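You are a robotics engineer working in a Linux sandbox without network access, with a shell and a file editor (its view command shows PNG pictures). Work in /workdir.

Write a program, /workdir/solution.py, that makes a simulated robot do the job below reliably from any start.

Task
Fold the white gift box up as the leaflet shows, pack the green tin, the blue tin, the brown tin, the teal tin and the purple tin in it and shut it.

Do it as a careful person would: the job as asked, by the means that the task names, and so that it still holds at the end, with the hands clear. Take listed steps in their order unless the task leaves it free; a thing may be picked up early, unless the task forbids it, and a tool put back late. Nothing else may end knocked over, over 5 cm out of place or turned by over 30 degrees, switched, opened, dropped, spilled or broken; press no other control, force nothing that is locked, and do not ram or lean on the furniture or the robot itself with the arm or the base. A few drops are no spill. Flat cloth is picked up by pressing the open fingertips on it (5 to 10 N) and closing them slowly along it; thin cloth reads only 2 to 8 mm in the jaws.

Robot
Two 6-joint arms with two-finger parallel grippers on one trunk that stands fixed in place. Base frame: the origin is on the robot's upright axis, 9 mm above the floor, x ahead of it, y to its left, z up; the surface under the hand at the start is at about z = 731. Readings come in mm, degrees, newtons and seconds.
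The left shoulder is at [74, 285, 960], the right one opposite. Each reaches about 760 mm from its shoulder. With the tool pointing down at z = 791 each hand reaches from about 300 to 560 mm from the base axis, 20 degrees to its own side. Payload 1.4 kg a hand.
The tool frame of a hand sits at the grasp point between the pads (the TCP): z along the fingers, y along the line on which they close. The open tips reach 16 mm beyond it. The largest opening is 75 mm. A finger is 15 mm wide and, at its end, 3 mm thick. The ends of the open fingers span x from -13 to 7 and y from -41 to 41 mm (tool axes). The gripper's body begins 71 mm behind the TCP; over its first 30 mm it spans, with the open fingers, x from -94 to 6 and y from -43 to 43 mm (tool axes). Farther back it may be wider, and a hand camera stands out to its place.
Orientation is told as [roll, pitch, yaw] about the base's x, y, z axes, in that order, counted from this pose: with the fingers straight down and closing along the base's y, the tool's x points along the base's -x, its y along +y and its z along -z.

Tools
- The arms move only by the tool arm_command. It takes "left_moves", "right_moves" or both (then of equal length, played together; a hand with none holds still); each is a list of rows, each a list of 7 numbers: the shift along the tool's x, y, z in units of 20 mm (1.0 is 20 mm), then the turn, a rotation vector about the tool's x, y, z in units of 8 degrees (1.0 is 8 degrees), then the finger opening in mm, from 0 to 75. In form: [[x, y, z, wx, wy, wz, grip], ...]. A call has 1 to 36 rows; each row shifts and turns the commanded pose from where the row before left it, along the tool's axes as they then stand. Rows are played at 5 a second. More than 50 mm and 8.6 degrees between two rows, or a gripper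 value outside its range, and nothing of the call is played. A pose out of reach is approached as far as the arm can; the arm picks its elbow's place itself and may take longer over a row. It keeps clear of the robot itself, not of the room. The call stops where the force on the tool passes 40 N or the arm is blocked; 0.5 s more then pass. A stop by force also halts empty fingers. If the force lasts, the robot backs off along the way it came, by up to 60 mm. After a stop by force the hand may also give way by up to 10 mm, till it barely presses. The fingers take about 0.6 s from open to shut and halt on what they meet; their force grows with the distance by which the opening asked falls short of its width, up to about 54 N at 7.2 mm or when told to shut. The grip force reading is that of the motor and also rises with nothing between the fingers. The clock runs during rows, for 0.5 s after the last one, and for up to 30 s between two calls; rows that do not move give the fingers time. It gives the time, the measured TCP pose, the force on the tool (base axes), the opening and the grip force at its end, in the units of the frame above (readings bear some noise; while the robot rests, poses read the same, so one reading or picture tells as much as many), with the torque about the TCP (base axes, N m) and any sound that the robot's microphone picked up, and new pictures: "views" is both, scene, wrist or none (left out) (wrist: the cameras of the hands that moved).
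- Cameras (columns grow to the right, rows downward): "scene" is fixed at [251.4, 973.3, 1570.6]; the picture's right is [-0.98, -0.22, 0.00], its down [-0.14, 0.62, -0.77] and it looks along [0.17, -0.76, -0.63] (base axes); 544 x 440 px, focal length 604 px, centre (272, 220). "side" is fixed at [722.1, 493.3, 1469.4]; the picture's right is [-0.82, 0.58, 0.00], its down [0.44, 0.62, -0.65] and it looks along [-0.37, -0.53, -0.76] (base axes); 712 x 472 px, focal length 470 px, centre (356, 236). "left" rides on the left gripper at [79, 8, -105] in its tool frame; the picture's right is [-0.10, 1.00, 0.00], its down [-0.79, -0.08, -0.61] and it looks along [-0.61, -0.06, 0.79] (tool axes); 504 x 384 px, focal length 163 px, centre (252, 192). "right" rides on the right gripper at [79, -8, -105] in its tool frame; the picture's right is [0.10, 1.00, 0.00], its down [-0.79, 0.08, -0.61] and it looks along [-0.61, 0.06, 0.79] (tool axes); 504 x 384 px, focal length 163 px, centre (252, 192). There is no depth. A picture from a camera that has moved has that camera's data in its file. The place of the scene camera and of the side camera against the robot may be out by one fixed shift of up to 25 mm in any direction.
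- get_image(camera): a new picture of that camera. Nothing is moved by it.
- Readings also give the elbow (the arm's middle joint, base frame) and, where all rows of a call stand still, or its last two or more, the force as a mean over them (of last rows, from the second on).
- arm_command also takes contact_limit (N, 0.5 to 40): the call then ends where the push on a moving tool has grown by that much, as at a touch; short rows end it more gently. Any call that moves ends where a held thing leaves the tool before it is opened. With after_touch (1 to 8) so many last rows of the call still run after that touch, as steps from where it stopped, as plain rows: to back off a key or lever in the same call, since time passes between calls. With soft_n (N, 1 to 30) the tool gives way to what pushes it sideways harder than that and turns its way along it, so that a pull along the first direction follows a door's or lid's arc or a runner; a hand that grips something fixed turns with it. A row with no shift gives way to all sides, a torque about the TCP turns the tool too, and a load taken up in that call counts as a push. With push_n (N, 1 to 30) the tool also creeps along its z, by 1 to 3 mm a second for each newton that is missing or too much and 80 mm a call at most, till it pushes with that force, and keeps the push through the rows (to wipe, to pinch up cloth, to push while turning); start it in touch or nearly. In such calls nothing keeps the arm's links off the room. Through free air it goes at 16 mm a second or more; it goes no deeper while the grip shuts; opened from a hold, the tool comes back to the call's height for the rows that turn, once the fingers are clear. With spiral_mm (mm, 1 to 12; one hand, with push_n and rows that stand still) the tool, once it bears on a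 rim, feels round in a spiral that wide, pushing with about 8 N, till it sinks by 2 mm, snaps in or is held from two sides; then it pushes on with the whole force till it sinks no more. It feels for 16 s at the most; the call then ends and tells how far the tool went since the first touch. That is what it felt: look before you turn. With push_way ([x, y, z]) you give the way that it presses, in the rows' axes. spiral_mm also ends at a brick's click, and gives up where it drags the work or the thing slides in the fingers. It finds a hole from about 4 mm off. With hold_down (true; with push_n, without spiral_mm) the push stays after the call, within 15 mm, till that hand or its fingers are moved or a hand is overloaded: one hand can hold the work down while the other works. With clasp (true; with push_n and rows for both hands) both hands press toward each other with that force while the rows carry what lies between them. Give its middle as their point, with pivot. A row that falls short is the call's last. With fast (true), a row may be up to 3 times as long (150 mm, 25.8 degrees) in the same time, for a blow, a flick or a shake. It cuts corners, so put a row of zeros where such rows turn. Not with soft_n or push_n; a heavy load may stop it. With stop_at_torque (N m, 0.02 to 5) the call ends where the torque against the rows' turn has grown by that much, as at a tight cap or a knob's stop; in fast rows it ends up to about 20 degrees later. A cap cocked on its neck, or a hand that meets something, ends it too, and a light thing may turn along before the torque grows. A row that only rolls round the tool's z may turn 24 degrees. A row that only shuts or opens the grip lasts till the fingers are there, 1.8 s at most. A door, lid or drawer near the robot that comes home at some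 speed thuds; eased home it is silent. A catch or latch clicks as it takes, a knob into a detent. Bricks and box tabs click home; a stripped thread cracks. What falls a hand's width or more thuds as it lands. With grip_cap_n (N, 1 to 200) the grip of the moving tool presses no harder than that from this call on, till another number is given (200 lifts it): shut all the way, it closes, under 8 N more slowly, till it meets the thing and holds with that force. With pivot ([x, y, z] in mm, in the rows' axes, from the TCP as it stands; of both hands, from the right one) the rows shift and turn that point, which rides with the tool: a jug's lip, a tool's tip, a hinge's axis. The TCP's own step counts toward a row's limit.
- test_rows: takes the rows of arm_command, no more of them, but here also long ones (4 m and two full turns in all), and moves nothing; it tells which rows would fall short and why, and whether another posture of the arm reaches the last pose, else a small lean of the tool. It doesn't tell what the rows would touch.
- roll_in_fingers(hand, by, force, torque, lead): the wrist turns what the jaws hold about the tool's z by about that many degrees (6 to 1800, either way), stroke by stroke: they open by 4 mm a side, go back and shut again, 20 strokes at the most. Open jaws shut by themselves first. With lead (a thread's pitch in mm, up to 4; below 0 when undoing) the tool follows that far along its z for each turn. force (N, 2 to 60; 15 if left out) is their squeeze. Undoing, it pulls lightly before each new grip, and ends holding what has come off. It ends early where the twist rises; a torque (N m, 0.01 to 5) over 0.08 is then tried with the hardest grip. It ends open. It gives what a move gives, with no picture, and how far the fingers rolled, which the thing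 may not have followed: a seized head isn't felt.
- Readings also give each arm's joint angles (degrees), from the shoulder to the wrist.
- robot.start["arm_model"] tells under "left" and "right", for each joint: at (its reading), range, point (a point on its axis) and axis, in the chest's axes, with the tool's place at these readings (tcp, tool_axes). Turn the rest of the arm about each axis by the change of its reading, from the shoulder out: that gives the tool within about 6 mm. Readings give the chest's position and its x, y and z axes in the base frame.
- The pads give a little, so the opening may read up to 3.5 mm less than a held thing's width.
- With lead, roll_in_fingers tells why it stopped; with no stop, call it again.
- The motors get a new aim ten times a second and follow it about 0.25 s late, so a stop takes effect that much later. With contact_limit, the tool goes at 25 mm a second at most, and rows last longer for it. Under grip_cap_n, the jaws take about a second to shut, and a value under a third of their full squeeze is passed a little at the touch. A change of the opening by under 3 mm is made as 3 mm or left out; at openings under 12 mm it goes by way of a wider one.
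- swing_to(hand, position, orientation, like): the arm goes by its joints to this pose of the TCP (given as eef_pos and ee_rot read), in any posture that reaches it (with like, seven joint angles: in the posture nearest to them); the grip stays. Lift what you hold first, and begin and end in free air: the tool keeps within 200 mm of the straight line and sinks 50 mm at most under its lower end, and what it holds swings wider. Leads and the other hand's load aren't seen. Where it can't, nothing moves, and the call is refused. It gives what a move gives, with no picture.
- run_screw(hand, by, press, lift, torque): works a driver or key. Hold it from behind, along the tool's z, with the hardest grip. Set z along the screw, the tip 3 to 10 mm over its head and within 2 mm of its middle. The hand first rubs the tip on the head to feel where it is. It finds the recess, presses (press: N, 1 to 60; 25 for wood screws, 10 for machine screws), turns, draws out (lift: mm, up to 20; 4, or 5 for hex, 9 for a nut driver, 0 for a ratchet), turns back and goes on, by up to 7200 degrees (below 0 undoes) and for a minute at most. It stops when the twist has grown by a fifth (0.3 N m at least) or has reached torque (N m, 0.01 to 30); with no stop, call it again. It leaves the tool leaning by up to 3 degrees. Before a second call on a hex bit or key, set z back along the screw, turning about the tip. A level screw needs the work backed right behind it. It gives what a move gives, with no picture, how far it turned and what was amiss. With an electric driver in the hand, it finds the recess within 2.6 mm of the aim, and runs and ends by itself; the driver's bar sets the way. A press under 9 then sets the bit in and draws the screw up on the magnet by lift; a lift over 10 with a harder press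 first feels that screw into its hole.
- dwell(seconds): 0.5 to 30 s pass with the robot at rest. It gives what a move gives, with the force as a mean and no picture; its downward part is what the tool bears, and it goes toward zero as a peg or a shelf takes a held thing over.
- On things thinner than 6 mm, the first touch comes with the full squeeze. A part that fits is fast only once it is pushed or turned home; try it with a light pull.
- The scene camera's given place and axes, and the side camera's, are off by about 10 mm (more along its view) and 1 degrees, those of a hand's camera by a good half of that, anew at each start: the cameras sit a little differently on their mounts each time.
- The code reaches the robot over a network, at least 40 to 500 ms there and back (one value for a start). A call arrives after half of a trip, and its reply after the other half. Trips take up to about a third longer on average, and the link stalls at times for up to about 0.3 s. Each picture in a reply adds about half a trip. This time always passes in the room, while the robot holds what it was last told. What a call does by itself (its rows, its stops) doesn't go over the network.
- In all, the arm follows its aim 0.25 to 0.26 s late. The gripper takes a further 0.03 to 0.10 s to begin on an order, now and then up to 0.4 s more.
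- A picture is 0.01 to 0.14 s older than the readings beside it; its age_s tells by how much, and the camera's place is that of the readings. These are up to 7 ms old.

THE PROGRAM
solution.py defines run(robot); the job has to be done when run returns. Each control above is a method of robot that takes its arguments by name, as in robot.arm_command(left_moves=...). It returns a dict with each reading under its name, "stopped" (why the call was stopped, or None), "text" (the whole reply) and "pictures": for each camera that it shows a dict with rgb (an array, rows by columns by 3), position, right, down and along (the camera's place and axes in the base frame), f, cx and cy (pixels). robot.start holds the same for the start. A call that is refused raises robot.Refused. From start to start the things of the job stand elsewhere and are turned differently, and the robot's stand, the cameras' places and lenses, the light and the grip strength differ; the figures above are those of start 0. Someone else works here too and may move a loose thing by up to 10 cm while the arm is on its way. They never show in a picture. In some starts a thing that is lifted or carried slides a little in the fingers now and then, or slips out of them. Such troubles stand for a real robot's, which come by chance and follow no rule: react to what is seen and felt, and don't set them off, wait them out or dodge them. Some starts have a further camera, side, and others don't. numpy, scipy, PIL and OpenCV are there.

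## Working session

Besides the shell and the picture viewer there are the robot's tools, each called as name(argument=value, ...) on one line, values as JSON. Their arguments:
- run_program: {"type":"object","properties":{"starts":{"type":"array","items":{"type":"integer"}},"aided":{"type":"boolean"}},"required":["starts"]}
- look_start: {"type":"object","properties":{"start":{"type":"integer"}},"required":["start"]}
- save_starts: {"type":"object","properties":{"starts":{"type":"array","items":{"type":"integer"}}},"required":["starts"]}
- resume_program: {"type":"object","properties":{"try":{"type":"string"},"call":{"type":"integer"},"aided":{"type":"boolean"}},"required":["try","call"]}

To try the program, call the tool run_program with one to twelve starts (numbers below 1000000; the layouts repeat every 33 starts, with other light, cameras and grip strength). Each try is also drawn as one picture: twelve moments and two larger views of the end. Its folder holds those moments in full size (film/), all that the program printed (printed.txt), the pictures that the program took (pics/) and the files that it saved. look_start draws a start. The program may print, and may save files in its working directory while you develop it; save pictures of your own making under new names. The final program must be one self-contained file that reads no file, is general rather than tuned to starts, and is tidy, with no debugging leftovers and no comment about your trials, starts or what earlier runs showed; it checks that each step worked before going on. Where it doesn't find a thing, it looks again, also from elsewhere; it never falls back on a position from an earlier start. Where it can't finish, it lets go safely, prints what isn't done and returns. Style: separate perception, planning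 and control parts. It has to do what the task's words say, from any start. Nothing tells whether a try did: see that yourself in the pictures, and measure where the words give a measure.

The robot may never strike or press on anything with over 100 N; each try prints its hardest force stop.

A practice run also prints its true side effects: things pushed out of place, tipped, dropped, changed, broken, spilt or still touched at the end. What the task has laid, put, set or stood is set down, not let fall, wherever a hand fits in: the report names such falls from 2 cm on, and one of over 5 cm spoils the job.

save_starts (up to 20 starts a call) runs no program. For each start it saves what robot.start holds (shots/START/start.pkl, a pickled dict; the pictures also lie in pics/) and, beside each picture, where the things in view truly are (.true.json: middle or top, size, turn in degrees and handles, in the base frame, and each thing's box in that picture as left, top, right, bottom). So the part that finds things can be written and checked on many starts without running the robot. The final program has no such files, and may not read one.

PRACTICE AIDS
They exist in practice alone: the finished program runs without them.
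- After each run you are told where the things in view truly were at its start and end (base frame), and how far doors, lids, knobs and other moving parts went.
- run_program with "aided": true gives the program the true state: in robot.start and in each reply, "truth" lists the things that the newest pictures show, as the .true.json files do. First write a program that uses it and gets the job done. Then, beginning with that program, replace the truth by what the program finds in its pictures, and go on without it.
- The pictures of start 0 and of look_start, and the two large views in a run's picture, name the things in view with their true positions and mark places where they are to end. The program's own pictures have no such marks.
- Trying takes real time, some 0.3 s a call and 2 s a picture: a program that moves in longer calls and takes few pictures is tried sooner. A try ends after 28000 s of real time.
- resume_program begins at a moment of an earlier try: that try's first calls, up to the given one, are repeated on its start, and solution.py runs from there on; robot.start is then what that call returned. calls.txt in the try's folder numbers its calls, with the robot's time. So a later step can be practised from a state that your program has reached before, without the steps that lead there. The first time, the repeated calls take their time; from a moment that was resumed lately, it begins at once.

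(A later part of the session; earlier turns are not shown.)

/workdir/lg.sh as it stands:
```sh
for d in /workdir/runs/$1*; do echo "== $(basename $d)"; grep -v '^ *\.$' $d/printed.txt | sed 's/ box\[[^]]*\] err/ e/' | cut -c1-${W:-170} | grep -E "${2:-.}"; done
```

```bash
cd /workdir && cat src/e_strokes.py
```

```text
# Strokes. Each function gives the options for the working hand and, where the box has to be
# held, for the other one. Card keeps only two thirds of a bend, so folds are overbent and held.

SET_TIME, SIDE_PUSH, SIDE_PLACES, HEM_LEAN = 10, 6.5, (-60, -30, 0, 30, 60), 42
OPPOSITE = {"side+": "side-", "side-": "side+"}


def press_marks(point, spot, gap, force, clear_of=({},)):
    """Come down on a point and bear on it while the creases take these angles."""
    down = Mark(point, spot, gap, stride=5)
    return ([down.but(point=down.point + 18 * EZ, stride=15), down]
            + ending([down.but(force=-load * EZ) for load in (3, 6)], "feel" if point[2] == CARD else None)
            + [down.but(force=-load * EZ) for load in np.linspace(6, force, 4)[1:]]
            + [down.but(force=-force * EZ, angles=angles) for angles in clear_of])


def holds(points, gap, force, touching, clear_of=({},), facings=range(-120, 141, 20), cost=lambda x, y: 0.0):
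    """Ways to pin a flat panel to the bench with the fingertips."""
    poses = attitudes(facings, (0, 20, 34, 42), (0,) if gap else (-25, -12, 0, 12, 25),
                      lambda _, pitch, roll: (np.hypot(pitch, 1.3 * roll) / 45) ** 4 + pitch / 300)
    return [Option(press_marks((x, y, CARD), (5 if gap else 2, 0, FINGER_END), gap, force, clear_of), poses, touching,
                   cost(x, y), y=y, away=(0, 0, 72)) for x, y in points]


def tray_holds(force, clear_of=({},), cost=lambda x, y: 0.0):
    return holds(product((-45, 0, 45), (-45, -20, 10, 35)), 0, force, ["floor"], clear_of, range(-90, 121, 30), cost)


def out_of_line(choice, helper):
    return (abs(choice.y - helper.y) / 80) ** 3


def pad_options(script, axis, **details):
    """Strokes for the pad of the outer finger, with the jaws lying across a crease."""
    options = []
    for way in (1, -1):
        poses = attitudes(azimuth(way * axis) + vec(0, -9, 9), (0, 15, 30, 42), [-6 * way],
                          lambda facing, pitch, _: (pitch / 80) ** 2 + abs(facing - azimuth(way * axis)) / 15)
        side = np.sign(poses[0][0][:, 1] @ np.cross(EZ, axis))
        options.append(Option(script(side), poses, script=partial(script, side), **details))
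    return options


def landing(at):
    """Come down beside an edge and feel for the bench; `at` gives the mark for a height and a downward force."""
    return ([at(12, 0).but(stride=15, then="settle"), at(5, 0), at(0, 0), at(0, 3), at(0, 6).but(then="feel"), at(0, 3)])


def edge_lift(pivot, axis, length, push, top, side, skew=0.0):
    """Press a pad against an edge that lies flat and raise it by friction, which leaves a crease
    bent a little: enough for a finger to get under its panel afterwards."""
    def at(radius, angle, inward=0.0, upward=0.0, above=0.0):
        out, up = turn(axis, angle) @ np.cross(EZ, axis), turn(axis, angle) @ EZ
        return Mark(pivot + radius * out + above * EZ, finger_spot(side, 70, 6), 70,
                    inward * (skew / 245 * EY - out) + upward * up)

    angles = np.r_[1, np.linspace(3, top, int(length * np.radians(top) / 12) + 4)]
    return (landing(lambda above, down: at(length + 14, 0, 0, -down, above))
            + [at(length + 6, 0, 1, -3), at(length, 0, push / 2, -3)]
            + [at(length, 0, push, -down) for down in (3, 3, 3, 2.5, 2, 1.5, 1, 0.5, 0, 0)]
            + ending([at(length, angle, push, 200 / length * min(1, angle / 12)) for angle in angles], SET_TIME)
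            + [at(length, angle, 0.7 * push) for angle in angles[:1:-2]]
            + [at(length + 14, 3), at(length + 14, 3, above=60)])


def side_mark(name, y, side, skew, angle, force=0.0, out=0.0, above=0.0, down=0.0):
    """The outer finger's pad against a side wall."""
    panel = PANELS[name]
    outward = np.cross(EZ, panel.axis)
    lap, gap = np.interp(angle, (30, 80), (9, 13)), np.interp(angle, (30, 90), (65, 25))
    edge = turn(panel.axis, angle) @ ((43.5 - lap * (angle >= 90)) * outward - 1.5 * EZ) - lap * (angle < 90) * EZ
    point = np.maximum(panel.hinge + y * EY + edge, (-1e3, -1e3, 0)) + out * outward + above * EZ
    return Mark(point, finger_spot(side, gap, 6), gap, angles={name: angle},
                force=force * (turn(panel.axis, max(angle, 75)) @ EZ + skew / 200 * EY) - down * EZ)


def pinch_lift(name, y, *_):
    """Pinch a side wall that stands and lift the floor by it about the opposite crease."""
    panel = PANELS[name]

    def at(tilt, gap=CARD, above=0.0):
        foot = panel.hinge * (-1, 1, 1) + turn(panel.axis, tilt) @ (panel.hinge * (2, 0, 0))
        return Mark(foot + (0, y, 24 + above), (4, 0, FINGER_END), gap, min(1, tilt / 12) * turn(panel.axis, tilt) @ EZ,
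                    shut=gap == CARD, angles={name: 84})

    tilts = np.linspace(0, 50, 9)
    return ([at(0, 60).but(then="settle")] + [at(0, gap) for gap in (40, 25, 15, 8)] + ending([at(0)] * 3, "gripped")
            + ending([at(tilt) for tilt in tilts], SET_TIME) + [at(tilt) for tilt in tilts[::-1]]
            + [at(0, 70)] * 2 + [at(0, 70, 50)])


def loosen_side(name, angles):
    """Pin a side wall and tilt the rest of the blank up about its crease."""
    panel, opposite = PANELS[name], OPPOSITE[name]
    options = [option for y in SIDE_PLACES for option in pad_options(
        partial(pinch_lift, opposite, y) if angles[opposite] > 40 else
        partial(edge_lift, vec(panel.hinge[0], y, 0), -panel.axis, 226.5, 8.5, 43), -panel.axis, y=y)]
    return options, holds([(np.sign(panel.hinge[0]) * 110, y) for y in SIDE_PLACES], 20, 20, PANELS,
                          facings=(-120, -90, -60, -30, 30, 60, 90, 120), cost=lambda x, y: (y / 150) ** 2), out_of_line


def raise_side(name, angles):
    """Sweep a side wall in over the floor as far as it goes. One that has been bent before yields more easily at first."""
    first, goal = angles[name], 145

    def push(angle):
        share = np.interp(first, (20, 50), (1, 0.3)) + (angle - first) / (0.5 * first + 13)
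        return SIDE_PUSH * min(1, share) + 1.5 * (angle > 125)

    def script(y, side, skew=0.0):
        at = partial(side_mark, name, y, side, skew)
        down = 1.5 * (at(first).point[2] < 2)
        return (landing(partial(at, first, 0, 14))[:6 if down else 3]
                + [at(first, push(first) * share, down=down) for share in (0.15, 0.5, 1)]
                + ending([at(angle, push(angle)) for angle in np.linspace(first, goal, 13)[1:]], 2 * SET_TIME)
                + [at(angle, SIDE_PUSH * max(0, 1 - k / 5)) for k, angle in enumerate(np.linspace(goal, 72, 8))]
                + [at(72, above=45)])

    options = [option for y in SIDE_PLACES for option in pad_options(partial(script, y), PANELS[name].axis, y=y)]
    low = angles[OPPOSITE[name]] < 30
    points = product(-np.sign(PANELS[name].hinge[0]) * (vec(78) if low else vec(62, 48)), SIDE_PLACES)
    return options, holds(points, 20, 20, ["floor"] + [OPPOSITE[name]] * int(low), [{name: 90}],
                          (-120, -90, -60, -40, 40, 60, 90, 120)), out_of_line


def fold_ear(name, angles, goal=135):
    """Push an ear round with the shut fingertips."""
    panel, first = PANELS[name], max(angles[name], 0)
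    across, along = np.sign(panel.hinge[:2])

    def at(angle, force=0.0, out=0.0, above=0.0):
        frame = panel_frames({**angles, name: angle})[name]
        point, face = apply(frame, panel.hinge + 39 * np.cross(EZ, panel.axis) - 1.5 * EZ), frame[:3, 2]
        point[2] = np.interp(angle, (20, 70), (10, 20)) + above
        return Mark(point - out * face, TIPS, 0, force * face, angles={name: angle}, against=face)

    marks = ([at(first, out=12).but(stride=15)] + ending([at(angle, 1) for angle in np.linspace(first, goal, 12)], 8)
             + [at(angle) for angle in np.linspace(goal, 65, 6)] + [at(65, above=55)])
    turns, costs = attitudes(along * np.arange(15, 136, 15), (15, 0, -15, -30),
                             cost=lambda facing, pitch, _: (pitch / 50) ** 2 + ((abs(facing) - 90) / 100) ** 2)
    poses = np.concatenate([turn(EY, across * lean) @ turns for lean in (0, 15)]), np.r_[costs + 0.3, costs]
    return [Option(marks, poses)], holds(product((-40, 0), (-160, -115, 0, 115, 160)), 60, 16,
                                         ["floor", "front", "rim", "inner", "back", "lid"],
                                         cost=lambda x, y: abs(y + 115 * along) / 600 + abs(x) / 400)


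def wall_grips(angles):
    """Ways to pinch a side wall, best the one that leans more, stand it upright and bear on the floor.
    The wall's end then stops the front wall."""
    def script(name, y):
        panel, first = PANELS[name], angles[name]

        def at(angle, gap=CARD, down=0.0, above=0.0):
            swing = turn(panel.axis, angle - 90)
            return Mark(panel.hinge + swing @ (0, y, CARD / 2 + above), (4, 0, FINGER_END), gap, -down * EZ, swing=swing,
                        shut=gap == CARD, angles={name: angle}, stride=20)

        return ([at(first, 45, 0, 14).but(then="settle"), at(first, 28, 0, 9), at(first, 15, 0, 4), at(first, 8)]
                + ending([at(first, 8, 3), at(first, 8, 3), at(first, CARD, 3), at(first, CARD, 3)], "gripped")
                + [at(89, CARD, down) for down in (3, 8, 13, 18)])

    poses = attitudes((-90, 90), (0, 15, 30, 42))
    return [Option(script(name, y), poses, cost=y / 150 + np.clip((angles[name] - angles[opposite] - 2) / 4, 0, 1.2), hover=85,
                   bends={name: 89}, x=PANELS[name].hinge[0]) for name, opposite in OPPOSITE.items() for y in (0, 30, 60)]


def hem_options(script, angles):
    """Strokes with the jaws lying across the front wall, each on the side that the other hand grips."""
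    options = [Option(script(x, side), attitudes([facing], (0, 10, 20, 32), cost=lambda _, pitch, __: (pitch / 60) ** 2),
                      hover=90, x=x) for x in (-50, -20, 20, 50) for facing, side in ((0, -1), (180, 1))]
    return options, wall_grips(angles), lambda choice, helper: (abs(choice.x - helper.x) / 85) ** 10


def raise_front(angles):
    """While the other hand tilts the box, get the outer finger under the front wall and sweep it up against the ears.
    Then push again near the free edge, which starts the crease of the wall's top."""
    def script(x, side):
        def at(front, force=0.0, out=0.0, tilted=0.0, support=1.0, lap=27, rim=0):
            bent = dict(front=front, rim=max(rim, angles["rim"]), inner=angles["inner"] + 9 * bool(rim))
            pad = turn(EX, -max(sum(bent.values()), 90 - HEM_LEAN))
            tilt = about((-np.sign(x) * HALF_WIDTH, 0, 0), -x * EY, tilted * np.degrees(25 / (HALF_WIDTH + abs(x))))
            return Mark(apply(panel_frames(bent)["inner"], (x, -187, 0)) + lap * pad[:, 1] - out * EY, finger_spot(side, OPEN, 4),
                        OPEN, force * pad[:, 2], swing=turn(EX, HEM_LEAN), angles=bent, carry=tilt, support=support, stride=12)

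        first, second = angles["front"], max(angles["front"], 16)
        tilted = (second - first) / 16
        marks = [at(second, 0, 36, 0, 0).but(then="settle"), at(first, 0, 34, tilted, 0).but(then=1)]
        marks += [at(first + share * (second - first), 2.5 * share * tilted, 0, tilted * (1 - share), 0) for share in np.linspace(0, 1, 5)]
        marks += [at(second, 2.5 * tilted, support=support) for support in (0.2, 0.5, 1)]
        marks += [at(front, 3) for front in np.linspace(second, 90, 8)[1:]]
        marks += [at(70, 1.5), at(50), at(50, out=10), at(50, out=10, lap=9).but(then="settle")]
        marks += [at(front, force, lap=9) for front, force in np.linspace((52, 0), (90, 2.5), 5)]
        marks += ending([at(90, 5.5, lap=9, rim=rim) for rim in np.linspace(12, 58, 6)], SET_TIME)
        return marks + [at(front, force, out, lap=9, rim=rim) for front, force, out, rim in
                        ((85, 2.5, 0, 45), (68, 1, 0, 35), (52, 0, 0, 25), (52, 0, 20, 25))]

    return hem_options(script, angles)


def bend_rim(angles):
    """Pinch the inner wall, lean it in and lay the front wall down under it. That bends the wall's top
    well past square, without which it would spring the tabs out of their slots."""
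    first, rest = vec(angles["front"], angles["rim"], angles["inner"]), vec(30, 70, 2)

    def at(front, rim, inner, inward=0.0, down=0.0, gap=CARD, out=0.0):
        now = dict(front=front, rim=rim, inner=inner)
        return Mark(apply(panel_frames(now)["inner"], (0, -168, CARD / 2)), (4, 0, FINGER_END + out), gap, (0, inward, -down),
                    swing=turn(EX, 90 - front - rim - inner), torque=-0.012 * down * EX, angles=now, shut=gap == CARD, stride=12)

    leaning, laid = vec(65, max(first[1] + 18, 50), 8, 0, 5), vec(0, 120, 10, 1, 9)
    marks = ([at(*first, gap=50, out=35), at(*first, gap=50).but(then="settle")] + [at(*first, gap=gap) for gap in (30, 15, 8)]
             + ending([at(*first)] * 2, "gripped") + [at(*row) for row in np.linspace([*first, 0, 0], leaning, 6)]
             + ending([at(*row) for row in np.linspace(leaning, laid, 10)], SET_TIME)
             + [at(*row) for row in np.linspace(laid, [*rest, 0, 0], 7)] + [at(*rest, gap=30), at(*rest, gap=30, out=55)])
    return ([Option(marks, attitudes((0, 180), (0, 10, 20, 32), cost=lambda _, pitch, __: (pitch / 60) ** 2))],
            holds([(0, y) for y in (45, 60, 115, 160)], 40, 16, ["floor", "back", "lid"]))


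def roll_front(angles):
    """Stand the front wall against a side wall's end with the outer fingertip, tilt the hand about it so that the inner
    finger rolls the inner wall over the ears, clasp the two walls and draw the tabs down into their slots."""
    def script(x, side):
        def at(gap, lean, push, down=0.0, height=33, front=90, out=0.0):
            frame = panel_frames(dict(front=front))["front"]
            return Mark(apply(frame, (x, -HALF_DEPTH - height, -out)), finger_spot(side, gap, 4), gap, push * frame[:3, 2] - down * EZ,
                        swing=turn(EX, lean), angles=dict(front=front) if lean > 20 else dict(front=90, rim=90, inner=90), stride=8)

        first = min(angles["front"], 70)
        marks = [at(OPEN, HEM_LEAN, 0, front=first, out=12).but(stride=20, then="settle")]
        marks += [at(OPEN, HEM_LEAN, 5.5 * share, front=first + share * (90 - first)) for share in np.linspace(0, 1, 7)]
        marks += ending([at(OPEN, HEM_LEAN, 8)] * 2, 1)
        marks += [at(46, HEM_LEAN, 8), at(43, 30, 7, 1), at(40, 16, 5, 4), at(39, 0, 3, 7)]
        marks += [at(*row).but(then="arrived") for row in ((39, 0, 2, 9, 29), (37, 0, 1.5, 10, 21), (32, 0, 1, 10, 14))]
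        marks += [at(gap, 0, 0, down, 12) for gap, down in ((27, 5), (20, 2), (13, 1), (9, 1), (9, 1))]
        marks += ending([at(9, 0, 1, down, 10) for down in np.linspace(3, 15, 5)], SET_TIME)
        marks += [at(9, 0, 1, down, 10) for down in (10, 5)]
        return marks + [at(gap, 0, 0, down, height, out=gap / 2 - 4.5).but(stride=stride)
                        for gap, down, height, stride in ((20, 4, 11, 5), (60, 0, 11, 8), (60, 0, 100, 20))]

    return hem_options(script, angles)


def press_rim(_):
    """Press the top of the front wall down, with the fingertips lying across it, till the tabs click into the floor."""
    turns, costs = attitudes((-120, -105, -90, -75, -60, 60, 75, 90, 105, 120), [0], cost=lambda facing, *_: cos(facing) ** 2)
    poses = np.concatenate([turn(EY, -lean) @ turns for lean in (0, 12, 24)]), np.r_[costs, costs + 0.3, costs + 0.9]

    def script(x):
        def at(height, force=0.0):
            return Mark((x, -91.5, height), TIPS, 0, force * vec(0, 0.04, -1), stride=4 if height < 50 else 20)

        return ([at(62).but(then="settle")] + ending([at(47, force) for force in (0, 2, 4, 6, 8, 10)], "borne")
                + ending([at(47, force) for force in np.arange(12, 30.1, 1.5)], 3) + [at(47, force) for force in (24, 18, 12, 6, 0)] + [at(100)])

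    return [Option(script(x), poses, hover=90) for x in (-50, 0, 50)],


def loosen_lid(_):
    script = partial(edge_lift, vec(0, HALF_DEPTH, 0), EX, 261.5, 3.5, 42)
    return pad_options(script, EX), tray_holds(25, cost=lambda x, y: ((y - 40) / 120) ** 2 + (x / 120) ** 2)


def raise_back(angles):
    """Scoop the flap up, pinch it and pull the back wall upright by the lid."""
    b0, l0 = angles["back"], angles["lid"]

    def script(x, side):
        def at(back, lid, gap, pull=0.0, lean=45.0, lap=28, aside=0):
            edge = apply(panel_frames(dict(back=back, lid=lid))["lid"], (x, 358, 0))
            chord = unit(edge - (x, HALF_DEPTH, 0))
            return Mark(edge, finger_spot(side, gap - 2 * aside, 2, FINGER_END - lap), gap,
                        pull * chord + (not aside) * np.cross(EX, chord), swing=turn(EX, -lean),
                        angles=dict(back=back, lid=lid), shut=gap == CARD, stride=15)

        b1, l1 = max(13, b0), max(32, l0)
        lean = 90 - b1 - l1
        marks = [at(b0, l0, 60, 0, lean, -35, 22), at(b0, l0, 60, 0, lean, aside=8)]
        marks += [at(*row, 0, lean) for row in (*np.linspace((b0, l0, 60), (b1, l1, 40), 4),
                                                *np.linspace((b1, l1, 30), (b1, l1, 4), 4))]
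        marks += ending([at(b1, l1, CARD, 0, lean)] * 2, "gripped")
        pulled = [(b1 + 1, 31, 2), (b1 + 3, 30, 3)] + [(back, 28, 4) for back in np.linspace(b1 + 7, 92, 14)]
        marks += ending([at(back, lid, CARD, pull, 90 - lid - back * 8 / 9) for back, lid, pull in pulled], SET_TIME)
        marks += [at(back, lid, CARD, 0, 90 - back - lid) for back, lid in np.linspace((85, 28), (45, 21), 7)]
        return marks + [at(45, 21, 30, 0, 24, lap, 13) for lap in (28, -25)]

    options = [Option(script(x, side), attitudes([facing], (0, 15, 25, 32, 40)), cost=abs(x) / 100)
               for x in (-35, 0, 35) for facing, side in ((0, 1), (180, -1))]
    return options, tray_holds(28, [dict(back=90, lid=33)], lambda x, y: ((y - 40) / 80) ** 2)


def twist_marks(name, angles, point, first, goal, rise, torque, way_in, ignoring=None):
    """Pinch a panel of the lid and turn it about its crease, while the lid comes up by `rise` degrees."""
    def at(angle, risen=0.0, gap=CARD, out=0.0, lag=0.0, twisting=0.0):
        bent = {"back": angles["back"] + 0.4 * risen, "lid": angles["lid"] + 0.6 * risen, name: angle - lag}
        axes = panel_frames({**bent, name: angle})[name][:3, :3]
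        return Mark(apply(panel_frames(bent)[name], point), (0, 0, FINGER_END + out), gap, swing=axes, shut=gap == CARD,
                    angles={**bent, **(ignoring or {})}, torque=twisting * axes @ PANELS[name].axis, stride=12)

    ahead, rest = first - angles[name], 0.6 * goal
    return ([at(first, gap=60, out=way_in, lag=ahead), at(first, gap=60, lag=ahead).but(then="settle")]
            + [at(first, gap=CARD + 45 * share, lag=ahead * share) for share in np.linspace(1, 0.1, 6)]
            + ending([at(first)] * 2, "gripped")
            + ending([at(*row, twisting=torque) for row in np.linspace((first, 0), (goal, rise), 20)], SET_TIME)
            + [at(*row) for row in np.linspace((goal, rise), (rest, 0), 8)]
            + [at(rest, gap=24), at(rest, gap=24, out=way_in + 5)])


def pinch_attitudes(ways_in, inward, cost):
    """Hands that come along these ways in a panel's plane with their cameras toward `inward`."""
    turns = [np.column_stack([x, np.cross(z, x), z]) for z in ways_in for x in (np.cross(EZ, z), np.cross(z, EZ))
             if x @ inward > -0.6]
    return np.array(turns), np.array([cost(axes[:, 2]) for axes in turns])


def fold_wing(name, angles, goal=158):
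    outward = np.cross(EZ, PANELS[name].axis)
    poses = pinch_attitudes([-cos(slant) * EY - sin(slant) * outward for slant in range(10, 41, 5)], -outward,
                            lambda z: (z @ outward + 0.47) ** 2 * 5)
    point = (WING_HINGE + 25) * outward + vec(0, LID_HINGE + 150, CARD / 2)
    return [Option(twist_marks(name, angles, point, angles[name] + ahead, goal, rise, 0.2, 75, {"flap": -40}), poses,
                   cost=ahead / 100 + 0.2 * (rise == 0)) for ahead in (0, 25, 50) for rise in (0, 15, 30)], tray_holds(15)


def fold_flap(angles, goal=135):
    options = []
    for end, ahead, rise in product((-1, 0, 1), (0, 20, 40, 55), (-5, -18)):
        slants = range(10, 61, 10) if end else range(50, 131, 10)
        poses = pinch_attitudes([-cos(slant) * (end or 1) * EX - sin(slant) * EY for slant in slants], -EY, lambda z: 0)
        point = vec(48 * end, FLAP_HINGE + (18 if end else 12), CARD / 2)
        options.append(Option(twist_marks("flap", angles, point, angles["flap"] + ahead, goal, rise, 0.1, 45), poses,
                              cost=ahead / 100 + 0.6 * abs(end)))
    return options, tray_holds(15)


def push_lid(angles):
    """Push the lid over from behind, ending with one finger on the back wall and one on the lid."""
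    def at(back, lid, along, force, gap=0, out=0):
        frame = panel_frames(dict(back=back, lid=lid))["lid"]
        return Mark(apply(frame, (0, LID_HINGE + along, -out)), (-1, -gap / 2 - 1, FINGER_END), gap, force * frame[:3, 2],
                    angles=dict(back=back, lid=lid), stride=12)

    slack = np.clip(angles["lid"] - 18, 0, 30)
    rows = [(60, 26 + slack, 165, 0.5), (72, 30 + slack, 100, 1, 30), (82, 32 + slack, 60, 1.5, 50),
            (90, 42 + slack / 2, 42, 2, 50), (90, 55 + slack / 5, 40, 3, 50)]
    rows = [row for row in rows[:-1] if row[0] + row[1] > angles["back"] + angles["lid"]] + rows[-1:]
    first = at(angles["back"], angles["lid"], rows[0][2], 0, *rows[0][4:], out=22)
    poses = attitudes((-12, 0, 12), (0, 15, 30), [-50], lambda facing, pitch, _: abs(facing) / 30 + (pitch / 80) ** 2)
    return [Option([first] + [at(*row) for row in rows], poses, away=(0, 45, 25), bends=at(*rows[-1]).angles)]


def tuck_flap():
    """Bring the lid down with one finger while the other one pushes the flap in behind the front wall,
    then press the lid's front edge home."""
    def at(lid, gap, lean, inward=0.0, down=1.2, then=None):
        bent = dict(back=90, lid=lid)
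        frame = panel_frames(bent)["lid"]
        return Mark(apply(frame, (0, FLAP_HINGE - np.interp(lid, (35, 45), (20, 27)), 0)), finger_spot(1, gap, -1), gap,
                    frame[:3, :3] @ (0, -inward, down), swing=turn(EX, lean), angles=bent, stride=10,
                    support=lid < 70, then=then)

    marks = [at(35, OPEN, 0, 0, 0, "settle"), at(45, OPEN, 0, 0, 0), at(55, OPEN, 5), at(62, OPEN, 12, then="arrived"),
             at(72, 60, 22, then="arrived")]
    marks += ending([at(72, gap, 22, inward) for gap, inward in np.linspace((46, 0), (27, 3), 7)], 1)
    marks += [at(76, 27, 26, 3), at(81.5, 27, 31, 3, 2, "arrived"), at(83, 36, 15, 0, 2), at(84, 60, 0, 0, 2),
              at(86, 60, -4, 0, 2, "alone")]
    marks += ending([at(91, 60, -4, 0, force) for force in (2, 4, 6, 8, 10, 12)], SET_TIME)
    marks += [at(90, 60, -4, 0, force) for force in (8, 4, 0)] + [at(lid, OPEN, -4, 0, 0) for lid in (80, 65, 50, 35)]
    return [Option(marks, attitudes([0], (0, 15, 30), cost=lambda _, pitch, __: (pitch / 40) ** 2))]


def shut_lid(angles):
    return tuck_flap(), push_lid(angles)


def slide_marks(point, gap, force, slide, moves_box):
    """Bear on a thing with the fingertips and slide it over the bench."""
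    marks = press_marks(point, (4, 0, FINGER_END), gap, force)
    carries = [blend(np.eye(4), slide, share) for share in np.linspace(0, 1, 14)]
    drag = 0.28 * force * unit(apply(slide, point) - point)

    def at(carry, load, above=0):
        moved = dict(carry=carry, point=point + above * EZ) if moves_box else dict(point=apply(carry, point + above * EZ))
        return marks[-1].but(force=load, stride=12, **moved)

    return (marks + [at(carry, drag - force * EZ) for carry in carries]
            + [at(slide, -force * share * EZ) for share in (1, 0.5, 0)] + [at(slide, 0 * EZ, 60)])


def slide_blank(slide):
    """One hand on the lid and one on the front end slide the flat blank."""
    poses = attitudes(range(-60, 91, 15), (0, 20, 35, 46), cost=lambda _, pitch, __: (pitch / 50) ** 2)
    flat = ["floor", "front", "rim", "inner", "back", "lid"]
    return [[Option(slide_marks(vec(x, y, CARD), 50, 6, slide, True), poses, flat, abs(x) / 150)
             for x in (-45, 0, 45) for y in places] for places in ((-165, -118, -50), (180, 240, 295))]


def carry_tray(slide):
    """Take the tray by a wall and move it."""
    def script(x, y, thickness):
        def at(height, gap, share=0.0, shut=False):
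            return Mark((x, y, height), (0, 0, FINGER_END), gap, shut=shut, carry=blend(np.eye(4), slide, share), stride=20)

        return ([at(18, 40).but(then="settle"), at(18, thickness)] + ending([at(18, thickness, 0, True)] * 2, "gripped")
                + [at(21, thickness, share, True) for share in np.linspace(0, 1, 12)]
                + [at(18, thickness, 1, True)] * 2 + [at(18, 40, 1), at(95, 40, 1)])

    walls = [(x, -93, 10, (0, 180), 0.3) for x in (-30, 0, 30)]
    walls += [(side * HALF_WIDTH, y, CARD, (90, -90), 0) for side in (1, -1) for y in (-40, 0)]
    return [Option(script(x, y, thickness), attitudes(facings, (0, 15, 30, 42)), cost=cost, hover=90)
            for x, y, thickness, facings, cost in walls]


def carry_tin(start, goal, over_wall):
    """Take a tin from one place of its foot to another, keeping it level and low."""
    def script(turned, start):
        def at(share, height, gap, stride=30):
            return Mark(start + share * (goal - start) + (16 + height) * EZ, (-2, 0, 8), gap,
                        swing=turn(EZ, share * turned), stride=stride)

        def height(share):
            near = np.abs(start + share * (goal - start))[:2].max() < HALF_DEPTH + 85
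            return 12 + (WALL + CARD if near and over_wall else TIN_HEIGHT)

        return ([at(0, 28, OPEN).but(then="settle"), at(0, 0, OPEN, 12), at(0, 0, 54, 12)]
                + ending([at(0, 0, 44)] * 3, "gripped")
                + ending([at(share, height(share), 44) for share in np.linspace(0, 1, 13)] + [at(1, 32, 44)], "settle")
                + ending([at(1, 8, 44, 12), at(1, -1, 44, 4)], "gripped") + [at(1, 0, 60)] * 2 + [at(1, 75, 60, 20)])

    poses = attitudes(range(-120, 121, 15), (-15, 0, 15, 30, 42))
    return [Option(script(turned, start), poses, ["floor"], abs(turned) / 200, hover=90, goal=goal,
                   script=partial(script, turned)) for turned in (0, -40, 40, -80, 80)]


def drag_tin(start, shift, cost):
    """Draw a tin that is too far off for a grip nearer by its top."""
    def script(short, start):
        return slide_marks(start + TIN_HEIGHT * EZ + short * unit(shift), 20, 5, pose(None, shift), False)

    poses = attitudes(range(-60, 61, 10), (15, 30, 42, 50, 55), (-12, 0, 12))
    return [Option(script(short, start), poses, ["floor"], cost + short / 10, hover=60, goal=start + shift,
                   script=partial(script, short)) for short in (3, 10)]
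```

resume_program(try="081_start1", call=292, aided=true)

```text
start 1: the program ran to its end; ended at 973 s after 257 calls; force stops 0; side effects: none; picture: runs/093_start1/film.png
truly, at the start (base frame, mm): white gift box middle [359.0, 98.0, 733.0], turned -25.0 degrees; tin middle [361.0, -276.0, 744.0], turned -158.0 degrees; white gift box inside top [360.0, 100.0, 734.0], turned -25.0 degrees; tin middle [504.0, -196.0, 744.0], turned -7.0 degrees; tin middle [434.0, -183.0, 744.0], turned 6.0 degrees; tin middle [253.0, -122.0, 744.0], turned -104.0 degrees; tin middle [656.0, -226.0, 744.0], turned -135.0 degrees; white gift box front wall middle [309.0, -8.0, 733.0], turned to -0.0 degrees (shut 90.0, open 0.0); white gift box left front ear middle [206.0, 38.0, 733.0], turned to -0.0 degrees (shut 90.0, open 0.0); white gift box wall top middle [298.0, -31.0, 733.0], turned to 0.0 degrees (shut 90.0, open 0.0); white gift box inner wall middle [287.0, -53.0, 733.0], turned to 0.0 degrees (shut 90.0, open 0.0); white gift box left side middle [257.0, 147.0, 733.0], turned to 0.0 degrees (shut 90.0, open 0.0); white gift box right front ear middle [410.0, -59.0, 733.0], turned to 0.0 degrees (shut 90.0, open 0.0); white gift box right side middle [462.0, 50.0, 733.0], turned to 0.0 degrees (shut 90.0, open 0.0); white gift box back wall middle [410.0, 205.0, 733.0], turned to 0.0 degrees (shut 90.0, open 0.0); white gift box left back ear middle [308.0, 253.0, 733.0], turned to 0.0 degrees (shut 90.0, open 0.0)
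truly, at the end (base frame, mm): white gift box middle [390.0, 82.0, 733.0], turned 2.0 degrees; tin middle [361.0, -276.0, 744.0], turned -158.0 degrees; white gift box inside top [390.0, 83.0, 734.0], turned 2.0 degrees; tin middle [504.0, -196.0, 744.0], turned -7.0 degrees; tin middle [434.0, -183.0, 744.0], turned 6.0 degrees; tin middle [253.0, -122.0, 744.0], turned -104.0 degrees; tin middle [656.0, -226.0, 744.0], turned -135.0 degrees; white gift box lid flap middle [381.0, 421.0, 733.0], turned to 0.1 degrees (shut 90.0, open 0.0); driftwood stick middle [271.0, -465.0, 740.0], turned -96.0 degrees; driftwood stick middle [391.0, -461.0, 740.0], turned -91.0 degrees; driftwood stick middle [330.0, -483.0, 740.0], turned -95.0 degrees; new spool middle [396.0, 525.0, 751.0], turned 177.0 degrees; white gift box lid middle [384.0, 313.0, 733.0], turned to -1.8 degrees (shut 90.0, open 0.0); white gift box left lid wing middle [280.0, 313.0, 734.0], turned to 1.3 degrees (shut 90.0, open 0.0); drag knob middle [296.0, 530.0, 741.0], turned -93.0 degrees; driftwood stick middle [449.0, -499.0, 740.0], turned -99.0 degrees
truly, parts that move: white gift box front wall turns from 90 (shut) to 0 (open) degrees: -0 at the start, -0.1 to 90.7 on the way, 12.7 at the end; white gift box left front ear turns from 90 (shut) to 0 (open) degrees: -0 at the start, -0 to 113.7 on the way, 66.4 at the end; white gift box wall top turns from 90 (shut) to 0 (open) degrees: 0 at the start, -0.1 to 130.9 on the way, 57.1 at the end; white gift box inner wall turns from 90 (shut) to 0 (open) degrees: 0 at the start, -3.6 to 13.4 on the way, -1.4 at the end; white gift box left side turns from 90 (shut) to 0 (open) degrees: 0 at the start, 0 to 89.3 on the way, 81.9 at the end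; white gift box right front ear turns from 90 (shut) to 0 (open) degrees: 0 at the start, 0 to 128.5 on the way, 81.6 at the end; white gift box right side turns from 90 (shut) to 0 (open) degrees: 0 at the start, 0 to 89.7 on the way, 75.4 at the end; white gift box back wall turns from 90 (shut) to 0 (open) degrees: 0 at the start, 0 to 3 on the way, 1.5 at the end
                                                                                                                                                                                                                                                                                                                                                                                                                                                                                                                                                                                                                                                                                                                                                                                                                                                                                                                                                                                                                                                                                                                                                                                                                                                                                                                                                                                                                                                                                                                                                                                                                                                                                                                                                                                                                                                                                                                                                                                                                                                                                                             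                                                                                                                                                                                                                                                                                                                                                                                                                                                                                     .
```

```bash
cd /workdir && ./lg.sh 093 | head -230; cat exp/harness.py
```

```text
== 093_start1
9 raising the front wall #292
    l[-95 60](-90,30,1) #295 
    r[-50 -202](-0,20,42) #304 
  check #336 e[-9 4 -1 2] front=51/52 rim=31/32 inner=1/2
10 bending the wall's top in #336
    l[0 160](40,-0,0) #339  -0.9
       348 [-157 82] [-107 87] F[-0 0 -0] front=52 front ear-=82 rim=31 side-=82 front ear+=81 side+=76 back ear-=83 back ear+=83
       350 [-156 59] [-106 65] F[0 0 0]
       352 [-153 60] [-103 65] F[-0 -0 0]
       354 [-151 59] [-102 64] F[-1 -0 1]
       356 [-152 59] [-102 64] F[-1 -0 2]
       358 [-138 60] [-116 63] F[-0 -0 1]
       360 [-127 62] [-125 62] F[-1 -0 1] front=50
       362 [-127 62] [-125 62] F[-1 -0 1]
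       364 [-122 63] [-120 63] F[-1 -0 1] front=54 rim=34 inner=2
       366 [-115 61] [-113 60] F[-1 -0 2] front=58 rim=40 inner=4
       368 [-110 60] [-108 60] F[-1 1 -0] rim=49 inner=7
       370 [-104 60] [-102 59] F[-1 1 -3] front=62 rim=53
       372 [-115 52] [-113 50] F[-0 0 -5] front=44 rim=72 inner=10
       374 [-125 29] [-123 28] F[-1 1 -4] front=11 rim=107
       376 [-124 20] [-123 19] F[-1 1 -6] front=-0 rim=121
       379 [-128 23] [-126 22] F[-1 1 -3] rim=115 inner=6
       381 [-131 40] [-129 39] F[-1 0 2] front=20 rim=83 inner=3
       383 [-140 51] [-120 47] F[-1 0 1] rim=72 inner=1
       385 [-143 70] [-114 64] F[-1 1 4]
       387 [-133 102] [-104 96] F[-1 0 4]
    r[0 -127](-0,20,-12) #346 
  check #399 e[-9 6 -1 2] front=20/20 rim=71/72 inner=1/1
11 rolling the front wall over #399
    l[95 60](-90,30,-1) #402 
       413 [-133 57] [-78 107] F[0 2 -2] front=10 rim=85 side+=89
       415 [-141 7] [-85 57] F[2 6 -5] front=-0
       417 [-141 6] [-85 56] F[3 9 -8]
       419 [-139 7] [-84 57] F[4 12 -11] rim=102
       421 [-137 6] [-82 56] F[5 15 -14] rim=131
       423 [-137 6] [-80 55] F[2 11 -8]
       425 [-131 17] [-72 63] F[1 13 -4] front=11 front ear-=85 rim=127 front ear+=83
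       427 [-73 40] [-20 93] F[-0 6 -1] front=31 front ear-=114 rim=119 inner=3 side-=79 front ear+=128
       429 [-56 46] [-6 102] F[0 2 -0] front=24 front ear-=82 rim=76 inner=1 front ear+=82
       432 [-56 46] [-21 86] F[-0 1 -0]
       434 [-61 42] [-26 68] F[-0 0 -1]
       436 [-71 32] [-35 49] F[-0 0 -2]
       438 [-85 17] [-45 23] F[-0 -0 1]
       440 [-96 5] [-56 6] F[-0 -1 -1] front=19
     miss [11.6 -2.9 24.8]
       442 [-95 5] [-58 5] F[0 -0 -6] front=17
     miss [11.4 -3.2 17.4]
       444 [-94 4] [-62 4] F[1 -0 -8] front=12
     miss [12.2 -4.1 11.8]
       446 [-100 6] [-87 6] F[1 -0 1] front ear+=78
       448 [-99 6] [-91 6] F[1 0 -1]
       450 [-96 3] [-87 3] F[-0 -0 -9] front=1 front ear+=82
       452 [-96 3] [-88 3] F[-0 -0 -12]
       455 [-99 3] [-87 3] F[-0 -0 -1]
       457 [-107 5] [-79 5] F[0 -1 -1] front=5
       459 [-120 6] [-67 7] F[0 -1 1]
       461 [-126 44] [-65 44] F[-0 -0 3] front=13 rim=71
       463 [-129 98] [-69 98] F[-0 -0 3]
    r[20 -132](-0,10,0) #411 
  check #475 e[-10 8 -1 2] side+=76/76 side-=79/79 front ear+=85/82 front ear-=87/82 front=14/13 rim=71/71 inner=1/1
    l[-94 60](-90,30,1) #478 
       489 [-134 53] [-78 103] F[-0 2 -2] front=8 side-=89 side+=76 lid=-2
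       491 [-131 5] [-77 56] F[0 4 -4] front=-0 rim=36 inner=-4
       493 [-131 5] [-77 56] F[0 5 -7]
       495 [-131 4] [-77 55] F[0 7 -10]
       497 [-132 4] [-77 55] F[0 9 -13]
       499 [-123 6] [-68 56] F[-0 1 -2] rim=41
       501 [-96 31] [-42 84] F[-0 1 -1] front=13 front ear-=88 rim=57 inner=-2
       503 [-63 45] [-14 101] F[-0 2 -1] front ear-=84
       505 [-63 45] [-14 101] F[-0 2 -1] front ear-=82
       508 [-63 47] [-28 87] F[-0 1 -1]
       510 [-61 48] [-27 75] F[-0 1 -2]
       512 [-76 26] [-38 36] F[-0 -0 -0]
       514 [-91 6] [-51 8] F[-0 -1 0] front ear-=74
     miss [-0.5 -7.6 23.5]
       516 [-91 3] [-55 4] F[-0 -1 -4]
     miss [-1.3 -6.6 18.6]
       518 [-90 3] [-58 4] F[-0 -0 -6]
     miss [-0.8 -7.8 11.8]
       520 [-96 8] [-83 8] F[0 -1 1] front=10 front ear-=70
       522 [-95 5] [-87 5] F[-0 -0 -1]
       524 [-96 4] [-87 4] F[-0 0 -9]
       526 [-95 4] [-87 4] F[-0 0 -12]
       529 [-96 4] [-84 4] F[-0 -1 -1]
       531 [-102 5] [-74 6] F[-0 -2 -0] front=8 front ear-=64
       533 [-118 6] [-67 7] F[-0 -1 1] front=5 front ear-=51
       535 [-127 44] [-68 44] F[-0 -0 3] front ear-=48
       537 [-130 98] [-70 98] F[-0 -0 3]
    r[-50 -132](-0,-0,0) #487 
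  check #549 e[-10 8 -1 1] side+=76/75 side-=81/82 front ear+=86/82 front ear-=80/66 front=13/13 rim=59/57 inner=-1/-1
END 397s cpu 29s calls 549 views 24 every row is in reach


import time,pickle,traceback,copy
RESUME=None;UNTIL=99;AID=False;STEPS=0;CHECKS=999
np.set_printoptions(suppress=True,precision=1,linewidth=200)
TN={'left side':'side-','right side':'side+','left front ear':'front ear-','right front ear':'front ear+','left back ear':'back ear-','right back ear':'back ear+','front wall':'front','wall top':'rim','inner wall':'inner','back wall':'back','lid':'lid','left lid wing':'wing-','right lid wing':'wing+','lid flap':'flap'}
def f0(v): return '['+' '.join(f'{x:.0f}' for x in v)+']'
def fpr(c):
    e=Rotation.from_matrix(c.marks[-1].swing@c.attitude@np.diag([-1.,1,-1])).as_euler('ZXY',degrees=True)
    return f'{c.hand[0]}{f0(c.marks[0].point[:2])}({e[0]:.0f},{-e[2]:.0f},{e[1]:.0f})'+''.join(f' {k}={v:.0f}' for k,v in c.least.items() if v<1)
class Spy:
    def __init__(s,robot):
        s.r=robot;s.start=robot.start;s.Refused=robot.Refused;s.n=0;s.calls=[];s.ang={};s.tins=[];s.place=None;s.take(robot.start)
    def take(s,r):
        if r.get('truth'): s.tins=[t['centre'] for t in r['truth'] if t['name']=='tin']
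        for t in r.get('truth',[]):
            if t['name']=='white gift box': s.place=vec(*t['centre'][:2],t['foot_top_z'][0],t['yaw']);s.tilt=t['tilt']
            elif 'now' in t and t['name'][15:] in TN: s.ang[TN[t['name'][15:]]]=t['now']
    def __getattr__(s,k):
        def f(**kw):
            if k=='test_rows':
                r=s.r.test_rows(**kw);s.n+=1;s.tr=r['text'];return r
            r=getattr(s.r,k)(**kw);s.n+=1;s.take(r);s.calls.append((s.n,k,kw,{a:b for a,b in r.items() if a!='pictures'}))
            extra=[l for l in r['text'].split('\n') if not l.startswith(('stops so','left_','right_','time_s','chest','left joints allow','right joints allow','taken')) and 'so far' not in l]
            if extra: print('   !!',s.n,[e.replace('hand out of reach, approached as far as the arm can','OOR')[:110] for e in extra])
            return r
        return f
class Stop(Exception): pass
def pack_view(v): return dict(name=v.name,png=cv2.imencode('.png',v.rgb)[1],pic={k:x for k,x in v.picture.items() if k!='rgb'},joints=v.joints,gaps=v.gaps,**v.dev)
_vi=View.__init__
def _vinit(s,name,picture,*a): _vi(s,name,picture,*a);s.picture=picture
View.__init__=_vinit
def pick_ck(st):
    cks=[pickle.load(open('/workdir/runs/%s/%s.ck'%r,'rb')) for r in (RESUME if isinstance(RESUME,list) else [RESUME])]
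    return min(cks,key=lambda c:abs(c['rig']['reply']['time_s']-st['time_s'])/20+sum(np.abs(np.subtract(c['rig']['reply'][k],st[k])).sum() for k in ('left_eef_pos','right_eef_pos')))
CH=36;_send=Rig._send
def _chunked(s,orders):
    for i in range(0,len(orders),CH):
        rest=_send(s,orders[i:i+CH])
        if CH<36:
            h=TRACED[0];E=s.estimator;B=E.box();sp=s.robot
            T=inverse(B)@s.tool(h);ch={k:v for k,v in sp.ang.items() if abs(v-SHOWN.get(k,0))>1.5};SHOWN.update(ch)
            print('      ',sp.n,*[f0(apply(T,finger_spot(d,s.gap(h),4))[1:]) for d in (-1,1)],'F'+f0(-s.force(h)@B[:3,:3]),*[f'{k}={v:.0f}' for k,v in ch.items()])
        if rest: return rest+orders[i+CH:]
    return []
Rig._send=_chunked
FS='';FINE=0;TRACED=[0];SHOWN={}
class DevJob(Job):
    def __init__(s,robot):
        s.spy=Spy(robot);s.ck=ck=RESUME and pick_ck(robot.start);s.views=[];s.checks=[]
        if ck: s.spy.start=ck['start'];vars(s.spy).update(ck['spy'])
        super().__init__(s.spy);E=s.estimator;view=s.rig.view;s.at=ck['at'] if ck else -1
        def spied(camera):
            v=view(camera);v.dev=dict(n=s.spy.n,ang=dict(s.spy.ang),place=s.spy.place,tins=s.spy.tins,state=E.state.copy(),cov=E.covariance.astype('f4'),loose=dict(s.scene.loose),packed=dict(s.scene.packed),doing=s.doing,k=len(s.views));s.views.append(pack_view(v));return v
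        s.rig.view=spied
        if ck:
            E.state,E.covariance=ck['E'];vars(s.rig).update(ck['rig']);s.rig.aim={h:Aim(**a) for h,a in ck['aim'].items()}
            B=s.scene.bench=Bench.__new__(Bench);B.frame=ck['frame'];B.distances=ck['dist'].astype('f4');s.scene.loose,s.scene.packed=ck['tins'];vars(s).update(ck.get('job',{}))
    def save(s,at):
        if at>UNTIL or STEPS and at>=s.at+STEPS: raise Stop
        E=s.estimator;B=s.scene.bench
        pickle.dump(dict(at=at,start=dict(s.spy.start),spy={k:getattr(s.spy,k) for k in ('n','ang','place','tins')},E=(E.state,E.covariance),aim={h:vars(a) for h,a in s.rig.aim.items()},
            rig={k:v for k,v in vars(s.rig).items() if k not in ('robot','arms','estimator','aim','view')},frame=B.frame,dist=np.minimum(B.distances,255).round().astype('u1'),tins=(s.scene.loose,s.scene.packed),job={k:getattr(s,k) for k in ('locked',) if hasattr(s,k)}),open(f'{at}.ck','wb'))
    def report(s,tag,names=()):
        E=s.estimator;a=E.angles();t=s.spy.ang
        print(f'  {tag} #{s.spy.n} box{f0(E.part("place"))}'+(f' err{f0(E.part("place")-s.spy.place)}' if s.spy.place is not None else ''),*[f'{k}={a[k]:.0f}/{t.get(k,np.nan):.0f}' for k in a if k in names or abs(a[k]-t.get(k,a[k]))>7])
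    def tins(s):
        T=np.array(s.spy.tins).reshape(-1,3);print('  tins',*[f'{c[:2]}{f0(p[:2])}'+(f'e{np.linalg.norm((T-p)[:,:2],axis=1).min():.0f}' if len(T) else '') for c,p in s.scene.loose.items()])
    def survey(s):
        if not s.ck: super().survey();s.report('survey');s.tins()
    def fold(s,step):
        if s.deep: return super().fold(step)
        at=s.steps.index(step);at+=at==len(s.steps)-1
        if at>=s.at: s.save(at);print(f'{at} {step.label} #{s.spy.n}');s.deep=1;super().fold(step);s.deep=0
    deep=0
    def pack(s):
        at=len(s.steps)-1
        if at>=s.at: s.save(at);print(f'{at} pack #{s.spy.n}');s.tins();super().pack()
    def check(s,step,*a):
        r=super().check(step,*a);s.report('check',step.leaves)
        for k,v in s.spy.ang.items():
            if AID and abs(s.estimator.angles()[k]-v)>(4 if k in step.leaves else 12): s.estimator.expect_angle(k,v,3)
        s.checks.append(1)
        if len(s.checks)>=CHECKS: raise Stop
        return r
    def follow(s,c,*a,**k):
        global CH
        n=s.spy.n;FEEL.clear();TRACED[0]=c.hand;CH=FINE if FINE and 'helper' in k and re.search(FS,s.doing) else 36
        try: super().follow(c,*a,**k)
        finally: CH=36;print('   ',fpr(c),f'#{n}',f0(c.goal) if hasattr(c,'goal') else '',*FEEL)
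    def move_tin(s,c,plan):
        super().move_tin(c,plan);T=np.array(s.spy.tins).reshape(-1,3);p=dict(zip({**s.scene.loose,**s.scene.packed},s.scene.tins()))[c]
        print('    ',c,'packed'*(c in s.scene.packed),f0(apply(inverse(s.estimator.box()),p)),f'e{np.linalg.norm((T-p)[:,:2],axis=1).min():.0f}' if len(T) else '')
    def make_room(s,step):
        b=s.estimator.box();super().make_room(step)
        if not np.allclose(b,s.estimator.box()): s.report('moved')
_fe=Estimator.feel
def _feel(s,*a):
    m=_fe(s,*a);FEEL.append(f'{m:.1f}');return m
FEEL=[];Estimator.feel=_feel
_bp=better_place
def better_place(*a):
    r=_bp(*a);print('  goal',f0([*r[0][:2,3],azimuth(r[0][:3,0])]),r[1]);return r
_run=run
def run(robot):
    global Job
    jobs=[];t=time.time();c=time.process_time()
    def Job(r): jobs.append(DevJob(r));return jobs[0]
    try: _run(robot)
    except Stop: pass
    except Exception: print(traceback.format_exc()[-900:])
    j=jobs[0];print(f'END {time.time()-t:.0f}s cpu {time.process_time()-c:.0f}s calls {j.spy.n} views {len(j.views)}',vars(j.spy).get('tr','')[:50])
    pickle.dump(j.spy.calls,open('calls.pkl','wb'));pickle.dump((dict(j.spy.start),j.views),open('views.pkl','wb'));print(' '*3100+'.')
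```

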